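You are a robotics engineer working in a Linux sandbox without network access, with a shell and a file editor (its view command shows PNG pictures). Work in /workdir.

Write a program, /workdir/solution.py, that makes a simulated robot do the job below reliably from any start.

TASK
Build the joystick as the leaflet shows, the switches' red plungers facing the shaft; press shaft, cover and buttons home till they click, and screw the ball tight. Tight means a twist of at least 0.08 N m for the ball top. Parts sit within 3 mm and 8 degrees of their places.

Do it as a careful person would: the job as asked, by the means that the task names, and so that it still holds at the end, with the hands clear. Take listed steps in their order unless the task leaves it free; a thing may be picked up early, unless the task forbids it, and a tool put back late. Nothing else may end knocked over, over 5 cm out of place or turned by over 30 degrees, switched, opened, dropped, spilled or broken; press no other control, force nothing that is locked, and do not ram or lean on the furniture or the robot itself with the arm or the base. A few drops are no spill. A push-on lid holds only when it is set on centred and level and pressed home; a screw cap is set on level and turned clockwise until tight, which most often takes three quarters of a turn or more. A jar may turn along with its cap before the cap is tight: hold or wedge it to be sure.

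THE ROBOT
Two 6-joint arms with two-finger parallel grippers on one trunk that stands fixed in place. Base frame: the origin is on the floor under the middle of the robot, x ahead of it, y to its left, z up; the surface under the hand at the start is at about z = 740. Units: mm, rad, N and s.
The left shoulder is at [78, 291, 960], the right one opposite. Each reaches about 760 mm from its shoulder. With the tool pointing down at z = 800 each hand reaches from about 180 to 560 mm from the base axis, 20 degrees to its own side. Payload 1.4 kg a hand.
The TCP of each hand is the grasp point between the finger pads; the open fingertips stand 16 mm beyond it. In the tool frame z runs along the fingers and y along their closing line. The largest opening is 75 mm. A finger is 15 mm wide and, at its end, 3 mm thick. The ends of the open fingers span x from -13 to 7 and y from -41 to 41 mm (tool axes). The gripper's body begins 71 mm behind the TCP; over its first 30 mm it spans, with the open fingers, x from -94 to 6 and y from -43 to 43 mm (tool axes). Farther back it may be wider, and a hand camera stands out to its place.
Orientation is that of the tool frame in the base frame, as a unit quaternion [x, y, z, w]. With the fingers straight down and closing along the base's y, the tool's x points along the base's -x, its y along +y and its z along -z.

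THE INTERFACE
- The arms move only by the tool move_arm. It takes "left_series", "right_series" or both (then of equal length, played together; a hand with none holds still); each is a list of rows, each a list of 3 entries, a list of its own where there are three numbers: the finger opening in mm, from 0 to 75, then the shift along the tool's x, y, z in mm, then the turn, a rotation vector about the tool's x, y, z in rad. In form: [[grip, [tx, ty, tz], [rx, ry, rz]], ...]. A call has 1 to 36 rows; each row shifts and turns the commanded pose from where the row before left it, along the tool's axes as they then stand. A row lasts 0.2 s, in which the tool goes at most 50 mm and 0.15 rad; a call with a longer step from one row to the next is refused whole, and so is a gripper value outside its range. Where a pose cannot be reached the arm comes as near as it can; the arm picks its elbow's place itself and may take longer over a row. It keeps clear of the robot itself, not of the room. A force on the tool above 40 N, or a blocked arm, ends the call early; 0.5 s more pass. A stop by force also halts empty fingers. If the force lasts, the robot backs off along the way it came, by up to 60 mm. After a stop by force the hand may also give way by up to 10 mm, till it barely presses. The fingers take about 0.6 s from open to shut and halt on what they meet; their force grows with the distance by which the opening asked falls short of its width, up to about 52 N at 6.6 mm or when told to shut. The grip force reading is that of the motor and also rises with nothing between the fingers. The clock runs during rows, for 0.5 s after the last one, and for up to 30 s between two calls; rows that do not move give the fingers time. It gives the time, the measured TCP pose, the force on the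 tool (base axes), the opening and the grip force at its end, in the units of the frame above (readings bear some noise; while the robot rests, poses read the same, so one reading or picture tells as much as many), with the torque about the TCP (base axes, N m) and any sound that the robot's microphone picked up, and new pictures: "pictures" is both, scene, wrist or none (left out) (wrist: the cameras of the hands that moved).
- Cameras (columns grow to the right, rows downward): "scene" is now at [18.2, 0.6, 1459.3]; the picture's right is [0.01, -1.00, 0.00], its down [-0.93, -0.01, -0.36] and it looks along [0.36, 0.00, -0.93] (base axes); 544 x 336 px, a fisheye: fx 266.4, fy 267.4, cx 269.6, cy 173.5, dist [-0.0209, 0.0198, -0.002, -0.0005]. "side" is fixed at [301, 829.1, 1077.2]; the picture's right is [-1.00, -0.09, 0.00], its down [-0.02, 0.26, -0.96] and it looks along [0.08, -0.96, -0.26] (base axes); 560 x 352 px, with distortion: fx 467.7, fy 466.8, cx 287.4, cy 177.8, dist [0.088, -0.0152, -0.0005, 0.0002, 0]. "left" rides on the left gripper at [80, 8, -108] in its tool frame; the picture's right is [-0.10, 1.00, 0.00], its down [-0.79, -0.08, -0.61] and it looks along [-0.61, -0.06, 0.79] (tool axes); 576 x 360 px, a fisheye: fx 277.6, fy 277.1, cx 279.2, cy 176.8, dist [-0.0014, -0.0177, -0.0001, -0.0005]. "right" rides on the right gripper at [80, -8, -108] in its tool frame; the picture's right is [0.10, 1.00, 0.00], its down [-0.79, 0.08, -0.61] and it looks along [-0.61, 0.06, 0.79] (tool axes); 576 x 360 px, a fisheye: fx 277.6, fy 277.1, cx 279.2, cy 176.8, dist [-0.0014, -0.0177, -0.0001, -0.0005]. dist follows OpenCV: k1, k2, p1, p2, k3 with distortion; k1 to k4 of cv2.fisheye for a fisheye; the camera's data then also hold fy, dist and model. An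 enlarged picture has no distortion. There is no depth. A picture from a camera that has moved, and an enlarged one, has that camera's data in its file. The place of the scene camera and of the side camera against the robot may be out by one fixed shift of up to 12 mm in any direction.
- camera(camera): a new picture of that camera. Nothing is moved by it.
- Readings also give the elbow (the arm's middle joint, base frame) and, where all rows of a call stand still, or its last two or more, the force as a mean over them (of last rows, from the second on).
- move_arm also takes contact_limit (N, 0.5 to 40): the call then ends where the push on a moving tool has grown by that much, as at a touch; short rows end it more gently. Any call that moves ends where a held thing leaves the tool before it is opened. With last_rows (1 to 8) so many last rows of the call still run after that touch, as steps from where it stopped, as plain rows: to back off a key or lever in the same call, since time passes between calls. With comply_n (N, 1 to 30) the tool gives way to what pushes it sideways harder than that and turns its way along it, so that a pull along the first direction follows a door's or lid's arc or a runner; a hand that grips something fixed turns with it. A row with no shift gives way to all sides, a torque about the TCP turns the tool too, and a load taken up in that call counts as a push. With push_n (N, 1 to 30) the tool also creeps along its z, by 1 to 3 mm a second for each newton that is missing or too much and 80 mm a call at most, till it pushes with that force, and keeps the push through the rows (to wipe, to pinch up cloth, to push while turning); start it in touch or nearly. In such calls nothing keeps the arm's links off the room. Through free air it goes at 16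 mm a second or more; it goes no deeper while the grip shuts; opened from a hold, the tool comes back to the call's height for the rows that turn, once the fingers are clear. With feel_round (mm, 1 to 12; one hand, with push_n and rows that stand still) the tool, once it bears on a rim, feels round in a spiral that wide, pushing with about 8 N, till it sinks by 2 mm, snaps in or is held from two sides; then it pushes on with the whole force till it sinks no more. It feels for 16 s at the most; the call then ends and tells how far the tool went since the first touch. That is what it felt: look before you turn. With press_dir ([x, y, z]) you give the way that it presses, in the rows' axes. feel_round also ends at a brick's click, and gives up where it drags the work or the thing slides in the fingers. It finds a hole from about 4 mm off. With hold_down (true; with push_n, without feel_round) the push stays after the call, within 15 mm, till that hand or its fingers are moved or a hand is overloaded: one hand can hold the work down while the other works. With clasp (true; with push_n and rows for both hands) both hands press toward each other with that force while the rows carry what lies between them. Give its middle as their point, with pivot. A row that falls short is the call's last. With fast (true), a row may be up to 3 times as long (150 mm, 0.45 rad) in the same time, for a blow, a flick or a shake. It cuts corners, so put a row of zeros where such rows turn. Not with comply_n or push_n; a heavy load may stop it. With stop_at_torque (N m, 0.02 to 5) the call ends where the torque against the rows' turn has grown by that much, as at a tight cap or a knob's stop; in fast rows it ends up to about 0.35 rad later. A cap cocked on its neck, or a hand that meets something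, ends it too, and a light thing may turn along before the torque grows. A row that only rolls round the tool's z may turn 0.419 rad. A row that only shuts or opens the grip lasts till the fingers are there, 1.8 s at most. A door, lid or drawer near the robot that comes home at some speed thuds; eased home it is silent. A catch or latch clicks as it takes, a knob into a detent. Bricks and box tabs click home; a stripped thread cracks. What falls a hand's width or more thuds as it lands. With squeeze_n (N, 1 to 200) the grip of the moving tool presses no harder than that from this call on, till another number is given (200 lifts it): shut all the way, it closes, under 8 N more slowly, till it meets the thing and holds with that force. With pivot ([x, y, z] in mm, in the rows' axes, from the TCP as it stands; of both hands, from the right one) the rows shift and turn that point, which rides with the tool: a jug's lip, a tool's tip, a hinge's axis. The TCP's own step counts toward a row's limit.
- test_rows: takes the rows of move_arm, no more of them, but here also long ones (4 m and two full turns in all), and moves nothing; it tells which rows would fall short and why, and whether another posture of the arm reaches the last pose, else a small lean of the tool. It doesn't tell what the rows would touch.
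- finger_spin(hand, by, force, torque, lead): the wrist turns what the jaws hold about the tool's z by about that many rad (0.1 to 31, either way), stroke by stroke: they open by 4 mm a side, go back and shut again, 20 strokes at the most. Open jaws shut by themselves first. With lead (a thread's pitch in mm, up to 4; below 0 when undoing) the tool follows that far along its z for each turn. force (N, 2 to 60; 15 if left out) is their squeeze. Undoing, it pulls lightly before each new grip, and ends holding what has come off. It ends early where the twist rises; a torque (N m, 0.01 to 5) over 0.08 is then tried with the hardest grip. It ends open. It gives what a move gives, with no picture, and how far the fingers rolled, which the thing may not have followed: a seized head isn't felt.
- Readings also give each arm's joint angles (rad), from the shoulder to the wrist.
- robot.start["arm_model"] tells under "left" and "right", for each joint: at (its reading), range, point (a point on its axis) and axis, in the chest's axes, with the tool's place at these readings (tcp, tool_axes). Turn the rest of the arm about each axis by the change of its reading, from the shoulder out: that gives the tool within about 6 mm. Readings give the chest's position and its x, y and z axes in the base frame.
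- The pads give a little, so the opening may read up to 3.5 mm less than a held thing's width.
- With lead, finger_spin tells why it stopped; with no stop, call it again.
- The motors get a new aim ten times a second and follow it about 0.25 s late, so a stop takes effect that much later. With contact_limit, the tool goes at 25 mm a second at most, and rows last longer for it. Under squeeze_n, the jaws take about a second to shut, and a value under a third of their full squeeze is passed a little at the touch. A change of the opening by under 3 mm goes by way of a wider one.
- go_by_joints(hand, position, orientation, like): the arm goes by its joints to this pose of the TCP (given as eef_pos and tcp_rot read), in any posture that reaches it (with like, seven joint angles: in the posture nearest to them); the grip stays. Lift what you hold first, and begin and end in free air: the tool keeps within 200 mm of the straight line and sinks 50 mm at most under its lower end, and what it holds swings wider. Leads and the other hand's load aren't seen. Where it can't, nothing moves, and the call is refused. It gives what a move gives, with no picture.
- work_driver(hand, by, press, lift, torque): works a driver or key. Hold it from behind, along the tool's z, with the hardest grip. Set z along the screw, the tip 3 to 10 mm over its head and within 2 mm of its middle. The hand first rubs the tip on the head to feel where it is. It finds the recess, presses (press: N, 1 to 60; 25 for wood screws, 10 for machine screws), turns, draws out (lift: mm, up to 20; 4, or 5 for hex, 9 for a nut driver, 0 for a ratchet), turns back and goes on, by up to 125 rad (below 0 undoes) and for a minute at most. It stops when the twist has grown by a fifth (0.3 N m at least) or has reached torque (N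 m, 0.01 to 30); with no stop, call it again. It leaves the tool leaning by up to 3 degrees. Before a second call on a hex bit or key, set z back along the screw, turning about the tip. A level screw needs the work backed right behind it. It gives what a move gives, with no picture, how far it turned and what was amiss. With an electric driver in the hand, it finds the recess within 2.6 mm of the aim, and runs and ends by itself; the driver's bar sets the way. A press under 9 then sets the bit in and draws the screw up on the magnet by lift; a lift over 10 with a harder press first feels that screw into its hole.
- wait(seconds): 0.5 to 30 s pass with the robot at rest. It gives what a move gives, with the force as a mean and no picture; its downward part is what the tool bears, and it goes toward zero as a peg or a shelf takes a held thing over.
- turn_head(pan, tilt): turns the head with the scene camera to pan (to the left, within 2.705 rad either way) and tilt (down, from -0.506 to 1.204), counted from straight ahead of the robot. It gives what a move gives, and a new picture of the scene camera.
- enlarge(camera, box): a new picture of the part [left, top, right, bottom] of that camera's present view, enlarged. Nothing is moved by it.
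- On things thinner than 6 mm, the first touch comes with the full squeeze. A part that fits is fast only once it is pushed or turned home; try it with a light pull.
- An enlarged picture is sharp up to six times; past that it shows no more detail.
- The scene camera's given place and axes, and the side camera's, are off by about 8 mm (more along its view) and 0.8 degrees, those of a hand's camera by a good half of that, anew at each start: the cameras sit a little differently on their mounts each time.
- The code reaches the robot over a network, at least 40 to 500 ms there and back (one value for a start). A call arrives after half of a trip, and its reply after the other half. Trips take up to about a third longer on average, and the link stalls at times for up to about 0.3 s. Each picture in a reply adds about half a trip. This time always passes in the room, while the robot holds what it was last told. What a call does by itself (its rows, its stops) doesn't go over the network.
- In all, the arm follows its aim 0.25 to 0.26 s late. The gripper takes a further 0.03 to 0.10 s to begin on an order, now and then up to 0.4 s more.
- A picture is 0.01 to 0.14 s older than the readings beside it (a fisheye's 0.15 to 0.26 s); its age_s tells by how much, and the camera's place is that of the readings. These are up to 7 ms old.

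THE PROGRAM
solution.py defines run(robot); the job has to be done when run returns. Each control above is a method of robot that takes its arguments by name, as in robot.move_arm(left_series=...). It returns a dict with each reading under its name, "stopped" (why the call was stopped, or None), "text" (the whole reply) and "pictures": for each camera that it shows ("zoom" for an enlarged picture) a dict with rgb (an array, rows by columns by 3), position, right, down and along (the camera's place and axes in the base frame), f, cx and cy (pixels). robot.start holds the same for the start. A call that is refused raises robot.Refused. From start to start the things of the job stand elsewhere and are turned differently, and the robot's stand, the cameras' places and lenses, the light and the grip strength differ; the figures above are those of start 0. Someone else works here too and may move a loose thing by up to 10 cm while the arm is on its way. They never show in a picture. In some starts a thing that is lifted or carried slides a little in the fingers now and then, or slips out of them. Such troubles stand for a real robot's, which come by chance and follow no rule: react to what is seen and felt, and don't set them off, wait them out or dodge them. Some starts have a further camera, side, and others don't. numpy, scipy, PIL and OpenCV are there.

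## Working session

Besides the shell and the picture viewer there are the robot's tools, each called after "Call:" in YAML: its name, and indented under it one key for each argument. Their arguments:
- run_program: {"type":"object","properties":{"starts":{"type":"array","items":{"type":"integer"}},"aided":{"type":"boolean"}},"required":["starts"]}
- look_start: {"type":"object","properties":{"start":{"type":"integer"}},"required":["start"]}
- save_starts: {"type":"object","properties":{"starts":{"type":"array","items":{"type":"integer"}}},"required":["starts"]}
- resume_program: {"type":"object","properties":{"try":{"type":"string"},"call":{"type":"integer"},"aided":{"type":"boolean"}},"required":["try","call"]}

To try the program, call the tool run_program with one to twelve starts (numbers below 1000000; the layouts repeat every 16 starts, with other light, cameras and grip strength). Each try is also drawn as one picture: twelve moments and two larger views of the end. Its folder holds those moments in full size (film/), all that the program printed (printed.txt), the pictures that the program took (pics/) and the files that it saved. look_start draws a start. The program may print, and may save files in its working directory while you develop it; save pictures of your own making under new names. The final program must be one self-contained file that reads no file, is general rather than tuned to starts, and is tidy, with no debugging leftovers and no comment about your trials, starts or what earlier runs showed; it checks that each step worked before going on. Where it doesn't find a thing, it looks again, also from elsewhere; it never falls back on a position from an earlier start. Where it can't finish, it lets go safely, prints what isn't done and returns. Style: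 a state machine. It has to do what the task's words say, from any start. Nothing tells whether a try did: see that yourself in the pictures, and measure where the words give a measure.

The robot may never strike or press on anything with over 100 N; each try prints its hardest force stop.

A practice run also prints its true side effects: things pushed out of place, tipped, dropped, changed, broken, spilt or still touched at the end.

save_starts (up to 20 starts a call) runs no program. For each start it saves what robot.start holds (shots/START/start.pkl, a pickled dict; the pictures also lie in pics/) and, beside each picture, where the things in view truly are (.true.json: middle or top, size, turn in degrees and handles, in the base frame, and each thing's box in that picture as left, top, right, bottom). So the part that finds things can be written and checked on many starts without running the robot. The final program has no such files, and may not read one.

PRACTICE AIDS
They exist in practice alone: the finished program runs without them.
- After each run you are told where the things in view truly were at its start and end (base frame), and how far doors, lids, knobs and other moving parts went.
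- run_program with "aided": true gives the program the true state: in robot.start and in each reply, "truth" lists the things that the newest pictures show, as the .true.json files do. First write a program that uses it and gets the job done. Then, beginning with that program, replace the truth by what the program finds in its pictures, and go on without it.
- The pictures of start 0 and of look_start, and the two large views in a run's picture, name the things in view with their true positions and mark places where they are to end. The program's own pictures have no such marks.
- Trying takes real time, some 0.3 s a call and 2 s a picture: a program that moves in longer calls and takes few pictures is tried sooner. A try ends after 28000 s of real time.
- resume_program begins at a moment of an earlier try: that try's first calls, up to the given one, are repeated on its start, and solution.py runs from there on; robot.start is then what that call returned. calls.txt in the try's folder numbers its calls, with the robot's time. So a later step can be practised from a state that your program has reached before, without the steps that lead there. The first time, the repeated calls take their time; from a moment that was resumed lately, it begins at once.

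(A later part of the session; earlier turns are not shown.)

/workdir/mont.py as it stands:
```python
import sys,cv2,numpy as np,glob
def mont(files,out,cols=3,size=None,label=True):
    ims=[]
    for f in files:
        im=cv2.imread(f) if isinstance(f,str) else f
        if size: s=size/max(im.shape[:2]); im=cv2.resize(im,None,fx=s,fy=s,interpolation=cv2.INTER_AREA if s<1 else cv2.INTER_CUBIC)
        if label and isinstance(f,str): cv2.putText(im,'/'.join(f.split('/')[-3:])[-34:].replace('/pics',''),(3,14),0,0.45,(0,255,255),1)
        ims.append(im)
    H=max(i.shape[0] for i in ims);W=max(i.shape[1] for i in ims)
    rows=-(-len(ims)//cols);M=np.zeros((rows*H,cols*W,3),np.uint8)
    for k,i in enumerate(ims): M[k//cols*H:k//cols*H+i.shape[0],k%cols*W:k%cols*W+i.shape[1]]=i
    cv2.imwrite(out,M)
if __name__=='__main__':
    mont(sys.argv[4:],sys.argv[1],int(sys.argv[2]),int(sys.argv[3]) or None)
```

Call:
run_program:
  starts: [234,235,237,238,239,242,243,244,245,246,247,248]
  aided: true

```text
start 234: the program ran to its end; ended at 461 s after 272 calls; force stops 0; side effects: none; picture: runs/049_start234/film.png
truly, at the start (base frame, mm): joystick base middle [481.0, 80.0, 756.0], turned -90.0 degrees; micro switch middle [344.0, -93.0, 745.0], turned 88.0 degrees; micro switch middle [386.0, 43.0, 745.0], turned -81.0 degrees; micro switch middle [378.0, 220.0, 745.0], turned -89.0 degrees; micro switch middle [330.0, 76.0, 745.0], turned 56.0 degrees; actuator ring middle [557.0, -25.0, 746.0], turned 46.0 degrees; dust sleeve middle [307.0, -13.0, 756.0], turned -13.0 degrees; steel shaft middle [490.0, -20.0, 791.0], turned -120.0 degrees; joystick cover middle [597.0, 275.0, 764.0], turned -161.0 degrees; fire button middle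 [484.0, 271.0, 754.0], turned -141.0 degrees; fire button middle [601.0, 74.0, 754.0], turned -130.0 degrees; ball top middle [387.0, -13.0, 757.0], turned 5.0 degrees; address label middle [563.0, 435.0, 815.0], turned -90.0 degrees; parts holder middle [477.0, -43.0, 748.0], turned -120.0 degrees; brown mailer right inner wall middle [424.0, 556.0, 741.0], turned to 0.0 degrees (shut 90.0, open 0.0); label feeder middle [607.0, 435.0, 777.0], turned -90.0 degrees
truly, at the end (base frame, mm): joystick base middle [468.0, 83.0, 759.0], turned -127.0 degrees; micro switch middle [344.0, -93.0, 745.0], turned 88.0 degrees; micro switch middle [383.0, 44.0, 745.0], turned -66.0 degrees; micro switch middle [475.0, 64.0, 773.0], turned 166.0 degrees; micro switch middle [465.0, 91.0, 772.0], turned 52.0 degrees; actuator ring middle [557.0, -25.0, 746.0], turned 46.0 degrees; dust sleeve middle [307.0, -13.0, 756.0], turned -13.0 degrees; steel shaft middle [490.0, -20.0, 791.0], turned -120.0 degrees; joystick cover middle [597.0, 275.0, 764.0], turned -161.0 degrees; fire button middle [484.0, 271.0, 754.0], turned -141.0 degrees; fire button middle [601.0, 74.0, 754.0], turned -130.0 degrees; ball top middle [387.0, -13.0, 757.0], turned 5.0 degrees; brown mailer right front ear middle [347.0, 623.0, 741.0], turned to -0.0 degrees (shut 90.0, open 0.0); brown mailer right inner wall middle [424.0, 556.0, 741.0], turned to 0.0 degrees (shut 90.0, open 0.0); brown mailer right wall top middle [424.0, 585.0, 741.0], turned to 0.0 degrees (shut 90.0, open 0.0); brown mailer right outer wall middle [424.0, 615.0, 741.0], turned to -0.0 degrees (shut 90.0, open 0.0)
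truly, parts that move: brown mailer right inner wall turns from 90 (shut) to 0 (open) degrees: 0 at the start, 0 to 0 on the way, 0 at the end; brown mailer right front ear turns from 90 (shut) to 0 (open) degrees: -0 at the start, -0 to -0 on the way, -0 at the end; brown mailer right wall top turns from 90 (shut) to 0 (open) degrees: 0 at the start, 0 to 0 on the way, 0 at the end; brown mailer right outer wall turns from 90 (shut) to 0 (open) degrees: -0 at the start, -0 to -0 on the way, -0 at the end

start 235: the program ran to its end; ended at 1256 s after 814 calls; force stops 0; side effects: none; picture: runs/049_start235/film.png
truly, at the start (base frame, mm): joystick base middle [516.0, 21.0, 756.0], turned -93.0 degrees; micro switch middle [370.0, -37.0, 745.0], turned -141.0 degrees; micro switch middle [388.0, 50.0, 745.0], turned 163.0 degrees; micro switch middle [574.0, -122.0, 745.0], turned 102.0 degrees; micro switch middle [297.0, 173.0, 745.0], turned 110.0 degrees; actuator ring middle [410.0, -136.0, 746.0], turned -15.0 degrees; dust sleeve middle [325.0, -157.0, 756.0], turned 30.0 degrees; steel shaft middle [479.0, -109.0, 791.0], turned -97.0 degrees; joystick cover middle [424.0, 240.0, 764.0], turned 108.0 degrees; fire button middle [502.0, 139.0, 754.0], turned 117.0 degrees; fire button middle [266.0, 273.0, 754.0], turned 68.0 degrees; ball top middle [578.0, -179.0, 757.0], turned -162.0 degrees; parts holder middle [476.0, -136.0, 748.0], turned -97.0 degrees; address label middle [513.0, 385.0, 815.0], turned -90.0 degrees; label feeder middle [557.0, 385.0, 777.0], turned -90.0 degrees; brown mailer right inner wall middle [374.0, 506.0, 741.0], turned to 0.0 degrees (shut 90.0, open 0.0)
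truly, at the end (base frame, mm): joystick base middle [516.0, 21.0, 756.0], turned -93.0 degrees; micro switch middle [555.0, 16.0, 769.0], turned -92.0 degrees; micro switch middle [528.0, -2.0, 769.0], turned 177.0 degrees; micro switch middle [536.0, 43.0, 769.0], turned -3.0 degrees; micro switch middle [509.0, 24.0, 769.0], turned 87.0 degrees; actuator ring middle [532.0, 20.0, 770.0], turned -32.0 degrees; dust sleeve middle [345.0, 165.0, 753.0], turned -46.0 degrees; steel shaft middle [532.0, 20.0, 797.0], turned -94.0 degrees; joystick cover middle [516.0, 21.0, 777.0], turned -93.0 degrees; fire button middle [473.0, 45.0, 783.0], turned 100.0 degrees; fire button middle [471.0, 1.0, 783.0], turned -55.0 degrees; ball top middle [578.0, -179.0, 757.0], turned -162.0 degrees; brown mailer right front ear middle [297.0, 573.0, 741.0], turned to -0.0 degrees (shut 90.0, open 0.0); brown mailer right inner wall middle [374.0, 506.0, 741.0], turned to 0.0 degrees (shut 90.0, open 0.0); brown mailer right wall top middle [374.0, 535.0, 741.0], turned to 0.0 degrees (shut 90.0, open 0.0); brown mailer right outer wall middle [374.0, 565.0, 741.0], turned to -0.0 degrees (shut 90.0, open 0.0)
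truly, parts that move: brown mailer right inner wall turns from 90 (shut) to 0 (open) degrees: 0 at the start, 0 to 0 on the way, 0 at the end; brown mailer right front ear turns from 90 (shut) to 0 (open) degrees: -0 at the start, -0 to -0 on the way, -0 at the end; brown mailer right wall top turns from 90 (shut) to 0 (open) degrees: 0 at the start, 0 to 0 on the way, 0 at the end; brown mailer right outer wall turns from 90 (shut) to 0 (open) degrees: -0 at the start, -0 to -0 on the way, -0 at the end

start 237: the program ran to its end; ended at 1761 s after 943 calls; force stops 0; side effects: none; picture: runs/049_start237/film.png
truly, at the start (base frame, mm): joystick base middle [409.0, -49.0, 756.0], turned -90.0 degrees; micro switch middle [548.0, -267.0, 745.0], turned -133.0 degrees; micro switch middle [385.0, -163.0, 745.0], turned 138.0 degrees; micro switch middle [303.0, 166.0, 745.0], turned -70.0 degrees; micro switch middle [512.0, 20.0, 745.0], turned 149.0 degrees; actuator ring middle [421.0, -309.0, 746.0], turned -77.0 degrees; dust sleeve middle [341.0, 52.0, 756.0], turned 167.0 degrees; steel shaft middle [475.0, -148.0, 791.0], turned -82.0 degrees; joystick cover middle [481.0, 123.0, 764.0], turned -180.0 degrees; fire button middle [304.0, -148.0, 754.0], turned 129.0 degrees; fire button middle [291.0, -50.0, 754.0], turned -82.0 degrees; ball top middle [539.0, -43.0, 757.0], turned 173.0 degrees; parts holder middle [478.0, -174.0, 748.0], turned -82.0 degrees; address label middle [513.0, 285.0, 815.0], turned -90.0 degrees; label feeder middle [557.0, 285.0, 777.0], turned -90.0 degrees; brown mailer right inner wall middle [374.0, 406.0, 741.0], turned to 0.0 degrees (shut 90.0, open 0.0)
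truly, at the end (base frame, mm): joystick base middle [406.0, -47.0, 756.0], turned -93.0 degrees; micro switch middle [444.0, -52.0, 769.0], turned -93.0 degrees; micro switch middle [399.0, -44.0, 769.0], turned 87.0 degrees; micro switch middle [418.0, -70.0, 769.0], turned 177.0 degrees; micro switch middle [426.0, -25.0, 769.0], turned -3.0 degrees; actuator ring middle [422.0, -48.0, 770.0], turned 10.0 degrees; dust sleeve middle [422.0, -48.0, 817.0], turned 163.0 degrees; steel shaft middle [422.0, -48.0, 797.0], turned 88.0 degrees; joystick cover middle [406.0, -47.0, 777.0], turned -93.0 degrees; fire button middle [361.0, -67.0, 783.0], turned 126.0 degrees; fire button middle [363.0, -23.0, 783.0], turned -114.0 degrees; ball top middle [422.0, -48.0, 851.0], turned -160.0 degrees; brown mailer right front ear middle [297.0, 473.0, 741.0], turned to -0.0 degrees (shut 90.0, open 0.0); brown mailer right wall top middle [374.0, 435.0, 741.0], turned to 0.0 degrees (shut 90.0, open 0.0); brown mailer right inner wall middle [374.0, 406.0, 741.0], turned to 0.0 degrees (shut 90.0, open 0.0); brown mailer right outer wall middle [374.0, 465.0, 741.0], turned to -0.0 degrees (shut 90.0, open 0.0)
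truly, parts that move: brown mailer right inner wall turns from 90 (shut) to 0 (open) degrees: 0 at the start, 0 to 0 on the way, 0 at the end; brown mailer right front ear turns from 90 (shut) to 0 (open) degrees: -0 at the start, -0 to -0 on the way, -0 at the end; brown mailer right wall top turns from 90 (shut) to 0 (open) degrees: 0 at the start, 0 to 0 on the way, 0 at the end; brown mailer right outer wall turns from 90 (shut) to 0 (open) degrees: -0 at the start, -0 to -0 on the way, -0 at the end

start 238: the program ran to its end; ended at 1195 s after 760 calls; force stops 0; side effects: none; picture: runs/049_start238/film.png
truly, at the start (base frame, mm): joystick base middle [351.0, -59.0, 756.0], turned -2.0 degrees; micro switch middle [232.0, -16.0, 745.0], turned 99.0 degrees; micro switch middle [249.0, -185.0, 745.0], turned -93.0 degrees; micro switch middle [488.0, -149.0, 745.0], turned 30.0 degrees; micro switch middle [229.0, 47.0, 745.0], turned -122.0 degrees; actuator ring middle [431.0, -156.0, 746.0], turned -113.0 degrees; dust sleeve middle [386.0, 272.0, 756.0], turned -147.0 degrees; steel shaft middle [442.0, -31.0, 791.0], turned -87.0 degrees; joystick cover middle [467.0, 144.0, 764.0], turned 65.0 degrees; fire button middle [286.0, 126.0, 754.0], turned 59.0 degrees; fire button middle [293.0, 358.0, 754.0], turned 101.0 degrees; ball top middle [530.0, -49.0, 757.0], turned -104.0 degrees; address label middle [463.0, 435.0, 815.0], turned -90.0 degrees; parts holder middle [443.0, -58.0, 748.0], turned -87.0 degrees; label feeder middle [507.0, 435.0, 777.0], turned -90.0 degrees; leaflet middle [695.0, 101.0, 873.0], turned -98.0 degrees
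truly, at the end (base frame, mm): joystick base middle [353.0, -57.0, 756.0], turned -5.0 degrees; micro switch middle [359.0, -18.0, 769.0], turned -5.0 degrees; micro switch middle [377.0, -46.0, 769.0], turned -95.0 degrees; micro switch middle [349.0, -63.0, 769.0], turned 175.0 degrees; micro switch middle [332.0, -36.0, 769.0], turned 85.0 degrees; actuator ring middle [354.0, -41.0, 770.0], turned -73.0 degrees; dust sleeve middle [355.0, -41.0, 817.0], turned -119.0 degrees; steel shaft middle [355.0, -41.0, 797.0], turned -5.0 degrees; joystick cover middle [353.0, -57.0, 777.0], turned -5.0 degrees; fire button middle [371.0, -103.0, 783.0], turned 130.0 degrees; fire button middle [327.0, -99.0, 783.0], turned -66.0 degrees; ball top middle [355.0, -41.0, 851.0], turned -30.0 degrees; address label middle [463.0, 435.0, 815.0], turned -90.0 degrees; brown mailer right inner wall middle [324.0, 556.0, 741.0], turned to 0.0 degrees (shut 90.0, open 0.0); brown mailer right wall top middle [324.0, 585.0, 741.0], turned to 0.0 degrees (shut 90.0, open 0.0); brown mailer right front ear middle [247.0, 623.0, 741.0], turned to -0.0 degrees (shut 90.0, open 0.0)
truly, parts that move: brown mailer right inner wall turns from 90 (shut) to 0 (open) degrees: 0 at the start, 0 to 0 on the way, 0 at the end; brown mailer right wall top turns from 90 (shut) to 0 (open) degrees: 0 at the start, 0 to 0 on the way, 0 at the end; brown mailer right front ear turns from 90 (shut) to 0 (open) degrees: -0 at the start, -0 to -0 on the way, -0 at the end

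start 239: the program ran to its end; ended at 516 s after 301 calls; force stops 0; side effects: none; picture: runs/049_start239/film.png
truly, at the start (base frame, mm): joystick base middle [379.0, -34.0, 756.0], turned -87.0 degrees; micro switch middle [379.0, -148.0, 745.0], turned -103.0 degrees; micro switch middle [486.0, -71.0, 745.0], turned 65.0 degrees; micro switch middle [317.0, -137.0, 745.0], turned 104.0 degrees; micro switch middle [324.0, -198.0, 745.0], turned -12.0 degrees; actuator ring middle [219.0, -4.0, 746.0], turned 117.0 degrees; dust sleeve middle [216.0, -61.0, 756.0], turned -10.0 degrees; steel shaft middle [457.0, -161.0, 791.0], turned -85.0 degrees; joystick cover middle [359.0, 104.0, 764.0], turned -74.0 degrees; fire button middle [299.0, -276.0, 754.0], turned -172.0 degrees; fire button middle [330.0, 283.0, 754.0], turned -43.0 degrees; ball top middle [488.0, 96.0, 757.0], turned 54.0 degrees; address label middle [463.0, 335.0, 815.0], turned -90.0 degrees; brown mailer right inner wall middle [324.0, 456.0, 741.0], turned to 0.0 degrees (shut 90.0, open 0.0); brown mailer right wall top middle [324.0, 485.0, 741.0], turned to 0.0 degrees (shut 90.0, open 0.0); brown mailer right outer wall middle [324.0, 515.0, 741.0], turned to -0.0 degrees (shut 90.0, open 0.0)
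truly, at the end (base frame, mm): joystick base middle [379.0, -34.0, 756.0], turned -87.0 degrees; micro switch middle [393.0, -56.0, 769.0], turned -177.0 degrees; micro switch middle [385.0, 33.0, 745.0], turned -17.0 degrees; micro switch middle [372.0, -31.0, 769.0], turned 93.0 degrees; micro switch middle [418.0, -35.0, 769.0], turned -86.0 degrees; actuator ring middle [219.0, -4.0, 746.0], turned 117.0 degrees; dust sleeve middle [216.0, -61.0, 756.0], turned -10.0 degrees; steel shaft middle [457.0, -161.0, 791.0], turned -85.0 degrees; joystick cover middle [359.0, 104.0, 764.0], turned -74.0 degrees; fire button middle [299.0, -276.0, 754.0], turned -172.0 degrees; fire button middle [330.0, 283.0, 754.0], turned -43.0 degrees; ball top middle [488.0, 96.0, 757.0], turned 54.0 degrees; brown mailer right front ear middle [247.0, 523.0, 741.0], turned to -0.0 degrees (shut 90.0, open 0.0); brown mailer right inner wall middle [324.0, 456.0, 741.0], turned to 0.0 degrees (shut 90.0, open 0.0); brown mailer right wall top middle [324.0, 485.0, 741.0], turned to 0.0 degrees (shut 90.0, open 0.0); brown mailer right outer wall middle [324.0, 515.0, 741.0], turned to -0.0 degrees (shut 90.0, open 0.0)
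truly, parts that move: brown mailer right inner wall turns from 90 (shut) to 0 (open) degrees: 0 at the start, 0 to 0 on the way, 0 at the end; brown mailer right wall top turns from 90 (shut) to 0 (open) degrees: 0 at the start, 0 to 0 on the way, 0 at the end; brown mailer right outer wall turns from 90 (shut) to 0 (open) degrees: -0 at the start, -0 to -0 on the way, -0 at the end; brown mailer right front ear turns from 90 (shut) to 0 (open) degrees: -0 at the start, -0 to -0 on the way, -0 at the end

start 242: the program ran to its end; ended at 1329 s after 777 calls; force stops 0; side effects: none; picture: runs/049_start242/film.png
truly, at the start (base frame, mm): joystick base middle [479.0, -220.0, 756.0], turned 90.0 degrees; micro switch middle [362.0, -40.0, 745.0], turned -104.0 degrees; micro switch middle [223.0, -58.0, 745.0], turned -155.0 degrees; micro switch middle [351.0, 87.0, 745.0], turned 84.0 degrees; micro switch middle [330.0, 202.0, 745.0], turned 92.0 degrees; actuator ring middle [310.0, -114.0, 746.0], turned 132.0 degrees; dust sleeve middle [290.0, -39.0, 756.0], turned 152.0 degrees; steel shaft middle [436.0, -68.0, 791.0], turned -104.0 degrees; joystick cover middle [461.0, 221.0, 764.0], turned -107.0 degrees; fire button middle [547.0, 27.0, 754.0], turned 169.0 degrees; fire button middle [397.0, 69.0, 754.0], turned -102.0 degrees; ball top middle [459.0, 95.0, 757.0], turned -162.0 degrees; address label middle [463.0, 435.0, 815.0], turned -90.0 degrees; brown mailer right inner wall middle [324.0, 556.0, 741.0], turned to 0.0 degrees (shut 90.0, open 0.0); brown mailer right wall top middle [324.0, 585.0, 741.0], turned to 0.0 degrees (shut 90.0, open 0.0); parts holder middle [430.0, -94.0, 748.0], turned -104.0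 degrees
truly, at the end (base frame, mm): joystick base middle [470.0, -221.0, 756.0], turned 84.0 degrees; micro switch middle [476.0, -224.0, 769.0], turned -96.0 degrees; micro switch middle [448.0, -241.0, 769.0], turned 175.0 degrees; micro switch middle [459.0, -197.0, 769.0], turned -6.0 degrees; micro switch middle [431.0, -214.0, 769.0], turned 84.0 degrees; actuator ring middle [454.0, -219.0, 770.0], turned 95.0 degrees; dust sleeve middle [454.0, -219.0, 817.0], turned 117.0 degrees; steel shaft middle [454.0, -219.0, 797.0], turned -95.0 degrees; joystick cover middle [470.0, -221.0, 777.0], turned 84.0 degrees; fire button middle [511.0, -247.0, 783.0], turned 149.0 degrees; fire button middle [516.0, -203.0, 783.0], turned -153.0 degrees; ball top middle [454.0, -219.0, 851.0], turned -168.0 degrees; brown mailer right inner wall middle [324.0, 556.0, 741.0], turned to 0.0 degrees (shut 90.0, open 0.0); address label middle [463.0, 435.0, 815.0], turned -90.0 degrees; brown mailer right wall top middle [324.0, 585.0, 741.0], turned to 0.0 degrees (shut 90.0, open 0.0); brown mailer right front ear middle [247.0, 623.0, 741.0], turned to -0.0 degrees (shut 90.0, open 0.0)
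truly, parts that move: brown mailer right inner wall turns from 90 (shut) to 0 (open) degrees: 0 at the start, 0 to 0 on the way, 0 at the end; brown mailer right wall top turns from 90 (shut) to 0 (open) degrees: 0 at the start, 0 to 0 on the way, 0 at the end; brown mailer right front ear turns from 90 (shut) to 0 (open) degrees: -0 at the start, -0 to -0 on the way, -0 at the end

start 243: the program ran to its end; ended at 1325 s after 723 calls; force stops 0; side effects: none; picture: runs/049_start243/film.png
truly, at the start (base frame, mm): joystick base middle [459.0, 32.0, 756.0], turned -81.0 degrees; micro switch middle [375.0, -60.0, 745.0], turned 85.0 degrees; micro switch middle [618.0, -111.0, 745.0], turned -78.0 degrees; micro switch middle [454.0, -98.0, 745.0], turned -8.0 degrees; micro switch middle [650.0, 65.0, 745.0], turned 89.0 degrees; actuator ring middle [341.0, 228.0, 746.0], turned 111.0 degrees; dust sleeve middle [357.0, -165.0, 756.0], turned -116.0 degrees; steel shaft middle [524.0, -140.0, 791.0], turned -57.0 degrees; joystick cover middle [454.0, 223.0, 764.0], turned 12.0 degrees; fire button middle [311.0, -103.0, 754.0], turned 35.0 degrees; fire button middle [306.0, 86.0, 754.0], turned 74.0 degrees; ball top middle [601.0, -3.0, 757.0], turned -149.0 degrees; parts holder middle [539.0, -162.0, 748.0], turned -57.0 degrees; address label middle [563.0, 385.0, 815.0], turned -90.0 degrees
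truly, at the end (base frame, mm): joystick base middle [460.0, 38.0, 756.0], turned -89.0 degrees; micro switch middle [454.0, 41.0, 769.0], turned 91.0 degrees; micro switch middle [479.0, 62.0, 769.0], turned 1.0 degrees; micro switch middle [474.0, 16.0, 769.0], turned -179.0 degrees; micro switch middle [499.0, 36.0, 769.0], turned -89.0 degrees; actuator ring middle [477.0, 39.0, 770.0], turned -173.0 degrees; dust sleeve middle [477.0, 39.0, 817.0], turned -113.0 degrees; steel shaft middle [476.0, 39.0, 797.0], turned -87.0 degrees; joystick cover middle [460.0, 38.0, 777.0], turned -89.0 degrees; fire button middle [416.0, 60.0, 783.0], turned -84.0 degrees; fire button middle [417.0, 16.0, 783.0], turned -29.0 degrees; ball top middle [476.0, 39.0, 851.0], turned -119.0 degrees; brown mailer right front ear middle [347.0, 573.0, 741.0], turned to -0.0 degrees (shut 90.0, open 0.0); brown mailer right inner wall middle [424.0, 506.0, 741.0], turned to 0.0 degrees (shut 90.0, open 0.0); brown mailer right wall top middle [424.0, 535.0, 741.0], turned to 0.0 degrees (shut 90.0, open 0.0); brown mailer right outer wall middle [424.0, 565.0, 741.0], turned to -0.0 degrees (shut 90.0, open 0.0)
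truly, parts that move: brown mailer right front ear turns from 90 (shut) to 0 (open) degrees: -0 at the start, -0 to -0 on the way, -0 at the end; brown mailer right inner wall turns from 90 (shut) to 0 (open) degrees: 0 at the start, 0 to 0 on the way, 0 at the end; brown mailer right wall top turns from 90 (shut) to 0 (open) degrees: 0 at the start, 0 to 0 on the way, 0 at the end; brown mailer right outer wall turns from 90 (shut) to 0 (open) degrees: -0 at the start, -0 to -0 on the way, -0 at the end

start 244: the program ran to its end; ended at 1262 s after 686 calls; force stops 0; side effects: none; picture: runs/049_start244/film.png
truly, at the start (base frame, mm): joystick base middle [486.0, -50.0, 756.0], turned 88.0 degrees; micro switch middle [383.0, -155.0, 745.0], turned 88.0 degrees; micro switch middle [283.0, -279.0, 745.0], turned 158.0 degrees; micro switch middle [546.0, 59.0, 745.0], turned 8.0 degrees; micro switch middle [301.0, -136.0, 745.0], turned 167.0 degrees; actuator ring middle [348.0, 2.0, 746.0], turned -52.0 degrees; dust sleeve middle [428.0, -226.0, 756.0], turned 88.0 degrees; steel shaft middle [505.0, -171.0, 791.0], turned -102.0 degrees; joystick cover middle [452.0, 144.0, 764.0], turned -87.0 degrees; fire button middle [367.0, -60.0, 754.0], turned -123.0 degrees; fire button middle [353.0, 191.0, 754.0], turned -94.0 degrees; ball top middle [291.0, 90.0, 757.0], turned 48.0 degrees; parts holder middle [499.0, -198.0, 748.0], turned -102.0 degrees; address label middle [513.0, 335.0, 815.0], turned -90.0 degrees; label feeder middle [557.0, 335.0, 777.0], turned -90.0 degrees; brown mailer right inner wall middle [374.0, 456.0, 741.0], turned to 0.0 degrees (shut 90.0, open 0.0)
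truly, at the end (base frame, mm): joystick base middle [481.0, -46.0, 756.0], turned 87.0 degrees; micro switch middle [469.0, -23.0, 769.0], turned -3.0 degrees; micro switch middle [442.0, -41.0, 769.0], turned 87.0 degrees; micro switch middle [461.0, -68.0, 769.0], turned 177.0 degrees; micro switch middle [488.0, -49.0, 769.0], turned -93.0 degrees; actuator ring middle [465.0, -45.0, 770.0], turned 36.0 degrees; dust sleeve middle [465.0, -45.0, 817.0], turned -153.0 degrees; steel shaft middle [465.0, -46.0, 797.0], turned -93.0 degrees; joystick cover middle [481.0, -46.0, 777.0], turned 87.0 degrees; fire button middle [526.0, -27.0, 783.0], turned -113.0 degrees; fire button middle [523.0, -70.0, 783.0], turned -142.0 degrees; ball top middle [465.0, -46.0, 851.0], turned 46.0 degrees; brown mailer right front ear middle [297.0, 523.0, 741.0], turned to -0.0 degrees (shut 90.0, open 0.0); brown mailer right inner wall middle [374.0, 456.0, 741.0], turned to 0.0 degrees (shut 90.0, open 0.0); brown mailer right wall top middle [374.0, 485.0, 741.0], turned to 0.0 degrees (shut 90.0, open 0.0); brown mailer right outer wall middle [374.0, 515.0, 741.0], turned to -0.0 degrees (shut 90.0, open 0.0)
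truly, parts that move: brown mailer right inner wall turns from 90 (shut) to 0 (open) degrees: 0 at the start, 0 to 0 on the way, 0 at the end; brown mailer right front ear turns from 90 (shut) to 0 (open) degrees: -0 at the start, -0 to -0 on the way, -0 at the end; brown mailer right wall top turns from 90 (shut) to 0 (open) degrees: 0 at the start, 0 to 0 on the way, 0 at the end; brown mailer right outer wall turns from 90 (shut) to 0 (open) degrees: -0 at the start, -0 to -0 on the way, -0 at the end

start 245: the program ran to its end; ended at 1065 s after 675 calls; force stops 0; side effects: none; picture: runs/049_start245/film.png
truly, at the start (base frame, mm): joystick base middle [354.0, -82.0, 756.0], turned -90.0 degrees; micro switch middle [242.0, -109.0, 745.0], turned -54.0 degrees; micro switch middle [488.0, -127.0, 745.0], turned -92.0 degrees; micro switch middle [479.0, -50.0, 745.0], turned 124.0 degrees; micro switch middle [245.0, -307.0, 745.0], turned -126.0 degrees; actuator ring middle [238.0, -224.0, 746.0], turned 55.0 degrees; dust sleeve middle [321.0, -314.0, 756.0], turned 18.0 degrees; steel shaft middle [432.0, -186.0, 791.0], turned -87.0 degrees; joystick cover middle [434.0, 70.0, 764.0], turned -123.0 degrees; fire button middle [301.0, 63.0, 754.0], turned -62.0 degrees; fire button middle [245.0, 46.0, 754.0], turned -40.0 degrees; ball top middle [366.0, -212.0, 757.0], turned -29.0 degrees; parts holder middle [434.0, -213.0, 748.0], turned -87.0 degrees; address label middle [463.0, 285.0, 815.0], turned -90.0 degrees; label feeder middle [507.0, 285.0, 777.0], turned -90.0 degrees
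truly, at the end (base frame, mm): joystick base middle [353.0, -78.0, 756.0], turned -101.0 degrees; micro switch middle [347.0, -74.0, 769.0], turned 79.0 degrees; micro switch middle [391.0, -89.0, 769.0], turned -101.0 degrees; micro switch middle [376.0, -60.0, 769.0], turned -11.0 degrees; micro switch middle [362.0, -103.0, 769.0], turned 169.0 degrees; actuator ring middle [369.0, -81.0, 770.0], turned 31.0 degrees; dust sleeve middle [369.0, -81.0, 817.0], turned 37.0 degrees; steel shaft middle [369.0, -81.0, 797.0], turned -102.0 degrees; joystick cover middle [353.0, -78.0, 777.0], turned -102.0 degrees; fire button middle [314.0, -48.0, 783.0], turned -148.0 degrees; fire button middle [305.0, -91.0, 783.0], turned -80.0 degrees; ball top middle [369.0, -81.0, 851.0], turned 5.0 degrees; brown mailer right front ear middle [247.0, 473.0, 741.0], turned to -0.0 degrees (shut 90.0, open 0.0); brown mailer right wall top middle [324.0, 435.0, 741.0], turned to 0.0 degrees (shut 90.0, open 0.0); brown mailer right inner wall middle [324.0, 406.0, 741.0], turned to 0.0 degrees (shut 90.0, open 0.0); brown mailer right outer wall middle [324.0, 465.0, 741.0], turned to -0.0 degrees (shut 90.0, open 0.0)
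truly, parts that move: brown mailer right front ear turns from 90 (shut) to 0 (open) degrees: -0 at the start, -0 to -0 on the way, -0 at the end; brown mailer right wall top turns from 90 (shut) to 0 (open) degrees: 0 at the start, 0 to 0 on the way, 0 at the end; brown mailer right inner wall turns from 90 (shut) to 0 (open) degrees: 0 at the start, 0 to 0 on the way, 0 at the end; brown mailer right outer wall turns from 90 (shut) to 0 (open) degrees: -0 at the start, -0 to -0 on the way, -0 at the end

start 246: the program ran to its end; ended at 1047 s after 670 calls; force stops 0; side effects: none; picture: runs/049_start246/film.png
truly, at the start (base frame, mm): joystick base middle [431.0, -20.0, 756.0], turned -90.0 degrees; micro switch middle [289.0, -136.0, 745.0], turned 0.0 degrees; micro switch middle [447.0, -104.0, 745.0], turned -115.0 degrees; micro switch middle [278.0, -26.0, 745.0], turned 73.0 degrees; micro switch middle [323.0, -247.0, 745.0], turned 172.0 degrees; actuator ring middle [354.0, -188.0, 746.0], turned -7.0 degrees; dust sleeve middle [567.0, -278.0, 756.0], turned 57.0 degrees; steel shaft middle [554.0, -156.0, 791.0], turned -77.0 degrees; joystick cover middle [517.0, 131.0, 764.0], turned -1.0 degrees; fire button middle [370.0, 105.0, 754.0], turned 106.0 degrees; fire button middle [274.0, 149.0, 754.0], turned 106.0 degrees; ball top middle [565.0, -31.0, 757.0], turned -20.0 degrees; parts holder middle [560.0, -183.0, 748.0], turned -77.0 degrees; address label middle [513.0, 335.0, 815.0], turned -90.0 degrees; label feeder middle [557.0, 335.0, 777.0], turned -90.0 degrees; leaflet middle [740.0, 8.0, 873.0], turned -89.0 degrees
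truly, at the end (base frame, mm): joystick base middle [436.0, -12.0, 756.0], turned -89.0 degrees; micro switch middle [429.0, -9.0, 769.0], turned 91.0 degrees; micro switch middle [474.0, -15.0, 769.0], turned -89.0 degrees; micro switch middle [455.0, 11.0, 769.0], turned 0.0 degrees; micro switch middle [449.0, -34.0, 769.0], turned -179.0 degrees; actuator ring middle [452.0, -12.0, 770.0], turned 113.0 degrees; dust sleeve middle [452.0, -12.0, 817.0], turned 101.0 degrees; steel shaft middle [452.0, -12.0, 797.0], turned 91.0 degrees; joystick cover middle [436.0, -12.0, 777.0], turned -90.0 degrees; fire button middle [392.0, 10.0, 783.0], turned 62.0 degrees; fire button middle [392.0, -34.0, 783.0], turned -13.0 degrees; ball top middle [452.0, -12.0, 851.0], turned -113.0 degrees; brown mailer right front ear middle [297.0, 523.0, 741.0], turned to -0.0 degrees (shut 90.0, open 0.0); brown mailer right inner wall middle [374.0, 456.0, 741.0], turned to 0.0 degrees (shut 90.0, open 0.0); brown mailer right wall top middle [374.0, 485.0, 741.0], turned to 0.0 degrees (shut 90.0, open 0.0); brown mailer right outer wall middle [374.0, 515.0, 741.0], turned to -0.0 degrees (shut 90.0, open 0.0)
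truly, parts that move: brown mailer right front ear turns from 90 (shut) to 0 (open) degrees: -0 at the start, -0 to -0 on the way, -0 at the end; brown mailer right inner wall turns from 90 (shut) to 0 (open) degrees: 0 at the start, 0 to 0 on the way, 0 at the end; brown mailer right wall top turns from 90 (shut) to 0 (open) degrees: 0 at the start, 0 to 0 on the way, 0 at the end; brown mailer right outer wall turns from 90 (shut) to 0 (open) degrees: -0 at the start, -0 to -0 on the way, -0 at the end

start 247: the program ran to its end; ended at 1088 s after 668 calls; force stops 0; side effects: none; picture: runs/049_start247/film.png
truly, at the start (base frame, mm): joystick base middle [454.0, 35.0, 756.0], turned -92.0 degrees; micro switch middle [583.0, -10.0, 745.0], turned -131.0 degrees; micro switch middle [325.0, -8.0, 745.0], turned -25.0 degrees; micro switch middle [467.0, -217.0, 745.0], turned -125.0 degrees; micro switch middle [373.0, -181.0, 745.0], turned 24.0 degrees; actuator ring middle [380.0, 177.0, 746.0], turned -121.0 degrees; dust sleeve middle [342.0, -67.0, 756.0], turned -47.0 degrees; steel shaft middle [548.0, -89.0, 791.0], turned -121.0 degrees; joystick cover middle [502.0, 220.0, 764.0], turned -34.0 degrees; fire button middle [303.0, 126.0, 754.0], turned 140.0 degrees; fire button middle [342.0, 243.0, 754.0], turned -61.0 degrees; ball top middle [629.0, -163.0, 757.0], turned -177.0 degrees; parts holder middle [535.0, -112.0, 748.0], turned -121.0 degrees; address label middle [563.0, 385.0, 815.0], turned -90.0 degrees; label feeder middle [607.0, 385.0, 777.0], turned -90.0 degrees; brown mailer right inner wall middle [424.0, 506.0, 741.0], turned to 0.0 degrees (shut 90.0, open 0.0)
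truly, at the end (base frame, mm): joystick base middle [453.0, 44.0, 756.0], turned -97.0 degrees; micro switch middle [475.0, 65.0, 769.0], turned -7.0 degrees; micro switch middle [447.0, 48.0, 769.0], turned 83.0 degrees; micro switch middle [463.0, 20.0, 769.0], turned 173.0 degrees; micro switch middle [491.0, 37.0, 769.0], turned -97.0 degrees; actuator ring middle [469.0, 43.0, 770.0], turned 143.0 degrees; dust sleeve middle [469.0, 43.0, 817.0], turned -64.0 degrees; steel shaft middle [469.0, 42.0, 797.0], turned -97.0 degrees; joystick cover middle [453.0, 44.0, 777.0], turned -97.0 degrees; fire button middle [412.0, 71.0, 783.0], turned 136.0 degrees; fire button middle [407.0, 28.0, 783.0], turned -155.0 degrees; ball top middle [469.0, 42.0, 851.0], turned -121.0 degrees; brown mailer right front ear middle [347.0, 573.0, 741.0], turned to -0.0 degrees (shut 90.0, open 0.0); brown mailer right inner wall middle [424.0, 506.0, 741.0], turned to 0.0 degrees (shut 90.0, open 0.0); brown mailer right wall top middle [424.0, 535.0, 741.0], turned to 0.0 degrees (shut 90.0, open 0.0); brown mailer right outer wall middle [424.0, 565.0, 741.0], turned to -0.0 degrees (shut 90.0, open 0.0)
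truly, parts that move: brown mailer right inner wall turns from 90 (shut) to 0 (open) degrees: 0 at the start, 0 to 0 on the way, 0 at the end; brown mailer right front ear turns from 90 (shut) to 0 (open) degrees: -0 at the start, -0 to -0 on the way, -0 at the end; brown mailer right wall top turns from 90 (shut) to 0 (open) degrees: 0 at the start, 0 to 0 on the way, 0 at the end; brown mailer right outer wall turns from 90 (shut) to 0 (open) degrees: -0 at the start, -0 to -0 on the way, -0 at the end

start 248: the program ran to its end; ended at 1778 s after 1025 calls; force stops 0; side effects: none; picture: runs/049_start248/film.png
truly, at the start (base frame, mm): joystick base middle [429.0, 2.0, 756.0], turned -85.0 degrees; micro switch middle [326.0, 1.0, 745.0], turned 117.0 degrees; micro switch middle [291.0, -123.0, 745.0], turned -107.0 degrees; micro switch middle [293.0, -184.0, 745.0], turned -25.0 degrees; micro switch middle [562.0, -68.0, 745.0], turned -127.0 degrees; actuator ring middle [579.0, -238.0, 746.0], turned -102.0 degrees; dust sleeve middle [298.0, 79.0, 756.0], turned -128.0 degrees; steel shaft middle [485.0, -167.0, 791.0], turned -74.0 degrees; joystick cover middle [471.0, 155.0, 764.0], turned 19.0 degrees; fire button middle [361.0, -124.0, 754.0], turned -71.0 degrees; fire button middle [336.0, 186.0, 754.0], turned -76.0 degrees; ball top middle [583.0, 20.0, 757.0], turned 131.0 degrees; parts holder middle [492.0, -193.0, 748.0], turned -74.0 degrees; address label middle [513.0, 335.0, 815.0], turned -90.0 degrees; label feeder middle [557.0, 335.0, 777.0], turned -90.0 degrees; brown mailer right inner wall middle [374.0, 456.0, 741.0], turned to 0.0 degrees (shut 90.0, open 0.0)
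truly, at the end (base frame, mm): joystick base middle [430.0, 1.0, 756.0], turned -85.0 degrees; micro switch middle [469.0, 2.0, 769.0], turned -85.0 degrees; micro switch middle [444.0, -20.0, 769.0], turned -175.0 degrees; micro switch middle [422.0, 3.0, 769.0], turned 95.0 degrees; micro switch middle [447.0, 26.0, 769.0], turned 5.0 degrees; actuator ring middle [445.0, 3.0, 770.0], turned -78.0 degrees; dust sleeve middle [446.0, 3.0, 817.0], turned -27.0 degrees; steel shaft middle [446.0, 3.0, 797.0], turned -86.0 degrees; joystick cover middle [430.0, 1.0, 777.0], turned -85.0 degrees; fire button middle [384.0, 19.0, 783.0], turned -154.0 degrees; fire button middle [388.0, -25.0, 783.0], turned -38.0 degrees; ball top middle [344.0, 95.0, 756.0], turned -75.0 degrees; brown mailer right front ear middle [297.0, 523.0, 741.0], turned to -0.0 degrees (shut 90.0, open 0.0); brown mailer right inner wall middle [374.0, 456.0, 741.0], turned to 0.0 degrees (shut 90.0, open 0.0); brown mailer right wall top middle [374.0, 485.0, 741.0], turned to 0.0 degrees (shut 90.0, open 0.0); brown mailer right outer wall middle [374.0, 515.0, 741.0], turned to -0.0 degrees (shut 90.0, open 0.0)
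truly, parts that move: brown mailer right inner wall turns from 90 (shut) to 0 (open) degrees: 0 at the start, 0 to 0 on the way, 0 at the end; brown mailer right front ear turns from 90 (shut) to 0 (open) degrees: -0 at the start, -0 to -0 on the way, -0 at the end; brown mailer right wall top turns from 90 (shut) to 0 (open) degrees: 0 at the start, 0 to 0 on the way, 0 at the end; brown mailer right outer wall turns from 90 (shut) to 0 (open) degrees: -0 at the start, -0 to -0 on the way, -0 at the end
```

```bash
cd /workdir && cp final_v2.py solution.py && for d in runs/049_start*; do echo "## $d $(grep '^==' $d/printed.txt | tail -1)"; awk '/ plan /{p=$3" "$4} /^== /{c=$4} /Trouble|Not done|is built|Traceback/{print c" ["p"] "substr($0,1,110)}' $d/printed.txt | head -20; done
```

```text
## runs/049_start234 == finish call 269 clock 456 real 505
84 [switch 2] Trouble in carry: TEST DROP
106 [switch 2] Trouble in check: the switch 2 is not seen in its place
121 [switch 2] Trouble in check: the switch 2 is not seen in its place
161 [switch 2] Trouble in carry: the base is not where it was
183 [switch 2] Trouble in check: the switch 2 is not seen in its place
198 [switch 2] Trouble in check: the switch 2 is not seen in its place
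230 [switch 2] Trouble in carry: the base is not where it was
252 [switch 2] Trouble in check: the switch 2 is not seen in its place
267 [switch 2] Trouble in check: the switch 2 is not seen in its place
269 [switch 2] Not done: switch 2, switch 3, switch 4, shaft, ring, cover, button 1, button 2, sleeve, ball
## runs/049_start235 == finish call 811 clock 1247 real 1306
86 [switch 2] Trouble in fetch: TEST DROP
153 [switch 3] Trouble in align: TEST DROP
272 [ring ring] Trouble in fetch: TEST DROP
308 [ring ring] Trouble in fetch: the ring is not where it was
510 [button 2] Trouble in fetch: TEST DROP
572 [sleeve sleeve] Trouble in align: TEST DROP
592 [sleeve sleeve] Trouble in check: the sleeve is not seen in its place
606 [sleeve sleeve] Trouble in check: the sleeve is not seen in its place
659 [sleeve sleeve] Trouble in seek: the sleeve is not found
731 [sleeve sleeve] Trouble in choose: no hand can bring the sleeve to its place
747 [sleeve sleeve] Trouble in choose: no hand can bring the sleeve to its place
772 [sleeve sleeve] Trouble in fetch: the sleeve is not where it was
795 [sleeve sleeve] Trouble in choose: no hand can bring the sleeve to its place
811 [sleeve sleeve] Trouble in choose: no hand can bring the sleeve to its place
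811 [sleeve sleeve] Not done: sleeve, ball
## runs/049_start237 == finish call 940 clock 1752 real 1978
112 [switch 3] Trouble in align: TEST DROP
131 [switch 3] Trouble in check: the switch 3 is not seen in its place
146 [switch 3] Trouble in check: the switch 3 is not seen in its place
425 [shaft shaft] Trouble in align: TEST DROP
571 [button 2] Trouble in fetch: TEST DROP
690 [sleeve sleeve] Trouble in carry: TEST DROP
940 [ball ball] The joystick is built.
## runs/049_start238 == finish call 756 clock 1186 real 1369
241 [ring ring] Trouble in insert: TEST DROP
500 [ball ball] Trouble in insert: TEST DROP
756 [ball ball] The joystick is built.
## runs/049_start239 == finish call 297 clock 508 real 605
132 [switch 4] Trouble in align: TEST DROP
151 [switch 4] Trouble in check: the switch 4 is not seen in its place
166 [switch 4] Trouble in check: the switch 4 is not seen in its place
189 [switch 4] Trouble in fetch: the switch is not where it was
206 [switch 4] Trouble in fetch: the switch is not where it was
223 [switch 4] Trouble in fetch: the switch is not where it was
253 [switch 4] Trouble in fetch: the switch is not where it was
273 [switch 4] Trouble in fetch: the switch is not where it was
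290 [switch 4] Trouble in fetch: the switch is not where it was
297 [switch 4] Not done: switch 4, shaft, ring, cover, button 1, button 2, sleeve, ball
## runs/049_start242 == finish call 774 clock 1322 real 1540
147 [switch 4] Trouble in insert: TEST DROP
278 [cover cover] Trouble in peer: TEST DROP
329 [cover cover] Trouble in choose: no cover is found
543 [ball ball] Trouble in insert: TEST DROP
774 [ball ball] The joystick is built.
## runs/049_start243 == finish call 720 clock 1316 real 1463
74 [switch 2] Trouble in carry: TEST DROP
181 [switch 4] Trouble in fetch: the switch is not where it was
502 [ball ball] Trouble in start_thread: a pose is out of reach
720 [ball ball] The joystick is built.
## runs/049_start244 == finish call 683 clock 1253 real 1411
79 [switch 2] Trouble in align: TEST DROP
367 [button 2] Trouble in fetch: the button is not where it was
683 [ball ball] The joystick is built.
## runs/049_start245 == finish call 672 clock 1057 real 1226
79 [switch 2] Trouble in carry: TEST DROP
116 [switch 3] Trouble in insert: TEST DROP
294 [button 1] Trouble in fetch: TEST DROP
672 [ball ball] The joystick is built.
## runs/049_start246 == finish call 667 clock 1039 real 1222
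55 [switch 1] Trouble in align: TEST DROP
390 [ball ball] Trouble in insert: TEST DROP
406 [ball ball] Trouble in seek: the ball is not found
667 [ball ball] The joystick is built.
## runs/049_start247 == finish call 665 clock 1081 real 1317
64 [switch 2] Trouble in fetch: the switch is not where it was
363 [sleeve sleeve] Trouble in fetch: TEST DROP
447 [ball ball] Trouble in start_thread: a pose is out of reach
665 [ball ball] The joystick is built.
## runs/049_start248 == finish call 1019 clock 1769 real 2114
100 [switch 2] Trouble in insert: TEST DROP
211 [shaft shaft] Trouble in fetch: TEST DROP
262 [ring ring] Trouble in align: TEST DROP
413 [sleeve sleeve] Trouble in align: TEST DROP
472 [ball ball] Trouble in fetch: the ball stands otherwise than was planned for
493 [ball ball] Trouble in align: TEST DROP
631 [ball ball] Trouble in insert: the ball does not go in
645 [ball ball] Trouble in reach_ball: the ball is not on the shaft
777 [ball ball] Trouble in insert: the ball does not go in
796 [ball ball] Trouble in start_thread: a pose is out of reach
815 [ball ball] Trouble in reach_ball: the ball is not on the shaft
829 [ball ball] Trouble in seek: the ball is not found
1002 [ball ball] Trouble in insert: the ball does not go in
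1019 [ball ball] Not done: ball
```

```bash
cd /workdir; awk '/== carry call 8/,/== recover call 161/' runs/049_start234/printed.txt | grep -v "slid\|^== \(survey\|look_ar\|sight\|choose\)" | cut -c1-215 | head -60
```

```text
== carry call 84 clock 112 real 118
Trouble in carry: TEST DROP
== recover call 90 clock 121 real 124
   T ('k base', 481, 80, 756, -90, 0) ('switch', 344, -93, 745, 88, 0) ('switch', 386, 43, 745, -81, 0) ('switch', 499, 71, 769, -169, 0) ('switch', 474, 83, 769, 89, 0) ('r ring', 557, -25, 746, 46, 0) ('sleeve', 3
103 survey []
== revisit call 103 clock 135 real 140
106 revisit left 0.2 4.07
== check call 106 clock 144 real 145
107 see base 0.74 463 [-2.5 -3.1  0.2  0.2 -0.1 -0.1]
107 seated switch 0.21 240 [-0.2  0.4 -5.1 -0.8  0.2 -3.2]
Trouble in check: the switch 2 is not seen in its place
== recover call 107 clock 144 real 147
   T ('k base', 481, 80, 756, -90, 0) ('switch', 344, -93, 745, 88, 0) ('switch', 386, 43, 745, -81, 0) ('switch', 499, 71, 769, -169, 0) ('switch', 474, 83, 769, 89, 0) ('r ring', 557, -25, 746, 46, 0) ('sleeve', 3
118 survey []
== revisit call 118 clock 157 real 163
121 revisit left 0.2 4.06
== check call 121 clock 166 real 167
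122 see base 0.71 461 [-0.7 -1.1  0.3  0.2 -0.1 -0.1]
122 seated switch 0.23 261 [ 0.1  4.1 -4.4 -4.1  0.9 -3.5]
Trouble in check: the switch 2 is not seen in its place
== recover call 122 clock 166 real 170
   T ('k base', 481, 80, 756, -90, 0) ('switch', 344, -93, 745, 88, 0) ('switch', 386, 43, 745, -81, 0) ('switch', 499, 71, 769, -169, 0) ('switch', 474, 83, 769, 89, 0) ('r ring', 557, -25, 746, 46, 0) ('sleeve', 3
133 survey []
== seek call 133 clock 178 real 185
139 survey []
[ WARN:0@191.862] global loadsave.cpp:1617 imencodeWithMetadata Unsupported depth image for selected encoder is fallbacked to CV_8U.
139 see base 0.72 928 [ 0.8  0.7  1.2 -0.   0.4 -0.2]
140 hunt switch red 0.86 285 [497.2  65.2 764.8] 0 [484.5  78.9 778.9]
147 see switch 0.82 228 [-1.7 -0.1 -2.7  0.3  0.1  0.4]
147 fallen switch [496.5  64.7 764.5] 0 [-14.7   5.9   1.   -0.   -0.2  10.8]
   T ('k base', 481, 80, 756, -90, 0) ('switch', 344, -93, 745, 88, 0) ('switch', 386, 43, 745, -81, 0) ('switch', 499, 71, 769, -169, 0) ('switch', 474, 83, 769, 89, 0) ('r ring', 557, -25, 746, 46, 0) ('sleeve', 3
147 plan switch 2 switch left (0, 2.1, 8) 0.2 4.31 [496.5  64.7 764.5] False 0.0 1.0
== fetch call 147 clock 215 real 223
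154 see switch 0.83 331 [ 0.2 -0.   0.1  0.1  0.1 -0.1]
156 see switch 0.81 330 [ 0.4  0.5 -0.   0.1  0.1 -0. ]
157 down [-1.6  1.2 -0.5  0.   0.4 -0.1] [-0.3  3.9  0.5 -1.9  0.8  1.1]
158 down [-2.1 -0.  -1.4  0.1  0.3 -0.1] [ 0.3  4.3 -2.  -1.3  0.9  1. ]
159 down [ 0.6 -0.9 -1.7  0.   0.1  0. ] [ 0.6  1.6  1.  -2.1  0.9  0.6]
160 grip 21.7 20.2
== carry call 161 clock 248 real 245
165 load switch 0.84 310 [-1.   1.4 -0.  -0.9  0.1 -1.4]
165 see base 0.22 524 [-0.9 -0.7  0.5  0.1 -0.1 -0.7]
Trouble in carry: the base is not where it was
== recover call 165 clock 252 real 255
   T ('k base', 479, 81, 765, -106, 2) ('switch', 344, -93, 745, 88, 0) ('switch', 386, 43, 745, -81, 0) ('switch', 492, 64, 779, -177, 2) ('switch', 473, 86, 777, 73, 2) ('r ring', 557, -25, 746, 46, 0) ('sleeve', 
166 pull [-4.3  3.2 -8.9] [-4.4  1.8 -5.9]
180 survey []
== revisit call 180 clock 274 real 295
183 revisit left 0.2 3.4
== check call 183 clock 290 real 302
184 see base 0.64 481 [ 1.5 -0.6 -0.1 -0.   0.2 -0.1]
184 seated switch 0.25 295 [-0.6  0.3  6.4 -0.4 -0.6 -4.5]
Trouble in check: the switch 2 is not seen in its place
== recover call 184 clock 290 real 304
   T ('k base', 474, 82, 756, -107, 0) ('switch', 344, -93, 745, 88, 0) ('switch', 386, 43, 745, -81, 0) ('switch', 487, 66, 769, -178, 0) ('switch', 468, 87, 769, 72, 0) ('r ring', 557, -25, 746, 46, 0) ('sleeve', 
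195 survey []
== revisit call 195 clock 302 real 319
198 revisit left 0.2 3.43
== check call 198 clock 312 real 323
199 see base 0.64 491 [ 1.   0.1 -0.2 -0.1  0.  -0. ]
```

```bash
cd /workdir && python3 mont.py /tmp/m.png 3 440 runs/049_start234/v107_seated.jpg runs/049_start234/v147_see.jpg runs/049_start234/v156_see.jpg >/dev/null; awk '/== align call 132/,/== recover call 22/' runs/049_start239/printed.txt | grep -v "slid\|^== \(survey\|look_ar\|sight\|choose\|recover\)\|WARN" | cut -c1-190 | sed -n 1,36p
```

```text
== align call 132 clock 200 real 226
Trouble in align: TEST DROP
   T ('k base', 379, -34, 756, -87, 0) ('switch', 393, -56, 769, -177, 0) ('switch', 385, 33, 745, -17, 180) ('switch', 372, -31, 769, 93, 0) ('switch', 418, -35, 769, -86, 0) ('r ring', 219
148 survey []
== revisit call 148 clock 220 real 244
151 revisit right -0.0 3.3
== check call 151 clock 229 real 247
152 see base 0.79 418 [ 0.5  0.5 -1.  -0.3 -0.1  0.1]
152 seated switch 0.55 238 [-0.  -0.6 -8.3 -0.1  0.9  0.1]
Trouble in check: the switch 4 is not seen in its place
   T ('k base', 379, -34, 756, -87, 0) ('switch', 393, -56, 769, -177, 0) ('switch', 385, 33, 745, -17, 180) ('switch', 372, -31, 769, 93, 0) ('switch', 418, -35, 769, -86, 0) ('r ring', 219
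163 survey []
== revisit call 163 clock 241 real 265
166 revisit right -0.0 3.31
== check call 166 clock 250 real 269
167 see base 0.74 419 [ 0.9 -0.4 -0.6  0.   0.1  0.2]
167 seated switch 0.61 244 [ 0.  -0.2 -8.8  0.6  0.5 -0.1]
Trouble in check: the switch 4 is not seen in its place
   T ('k base', 379, -34, 756, -87, 0) ('switch', 393, -56, 769, -177, 0) ('switch', 385, 33, 745, -17, 180) ('switch', 372, -31, 769, 93, 0) ('switch', 418, -35, 769, -86, 0) ('r ring', 219
178 survey []
== seek call 178 clock 262 real 285
184 survey []
184 see base 0.77 843 [-0.1  0.9 -0.1  0.5 -0.1  0. ]
185 hunt switch red 0.89 298 [386.2  21.9 750.5] 179 [390.6  34.5 749. ]
189 see switch 0.83 254 [-2.1  1.3  0.3  0.4 -0.4  0.1]
189 fallen switch [384.9  22.2 750.6] 179 [-40.5 -11.4 -12.9  32.2 176.2   0. ]
   T ('k base', 379, -34, 756, -87, 0) ('switch', 393, -56, 769, -177, 0) ('switch', 385, 33, 745, -17, 180) ('switch', 372, -31, 769, 93, 0) ('switch', 418, -35, 769, -86, 0) ('r ring', 219
189 plan switch 4 switch right [-2.9  0.   5.5] -0.84 15.33 [384.9  22.2 750.6] True 0.3 1.0
== fetch call 189 clock 294 real 341
193 see switch 0.15 95 [-1.7 -0.6 -0.3 -0.   0.2  0. ]
Trouble in fetch: the switch is not where it was
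   T ('k base', 379, -34, 756, -87, 0) ('switch', 393, -56, 769, -177, 0) ('switch', 385, 33, 745, -17, 180) ('switch', 372, -31, 769, 93, 0) ('switch', 418, -35, 769, -86, 0) ('r ring', 219
206 survey []
206 plan switch 4 switch right [-2.9  0.   5.5] -0.84 15.28 [384.7  21.8 750.5] True 0.3 1.0
== fetch call 206 clock 314 real 365
210 see switch 0.42 177 [-0.3  2.3  2.6  0.2 -0.3 -0.7]
```

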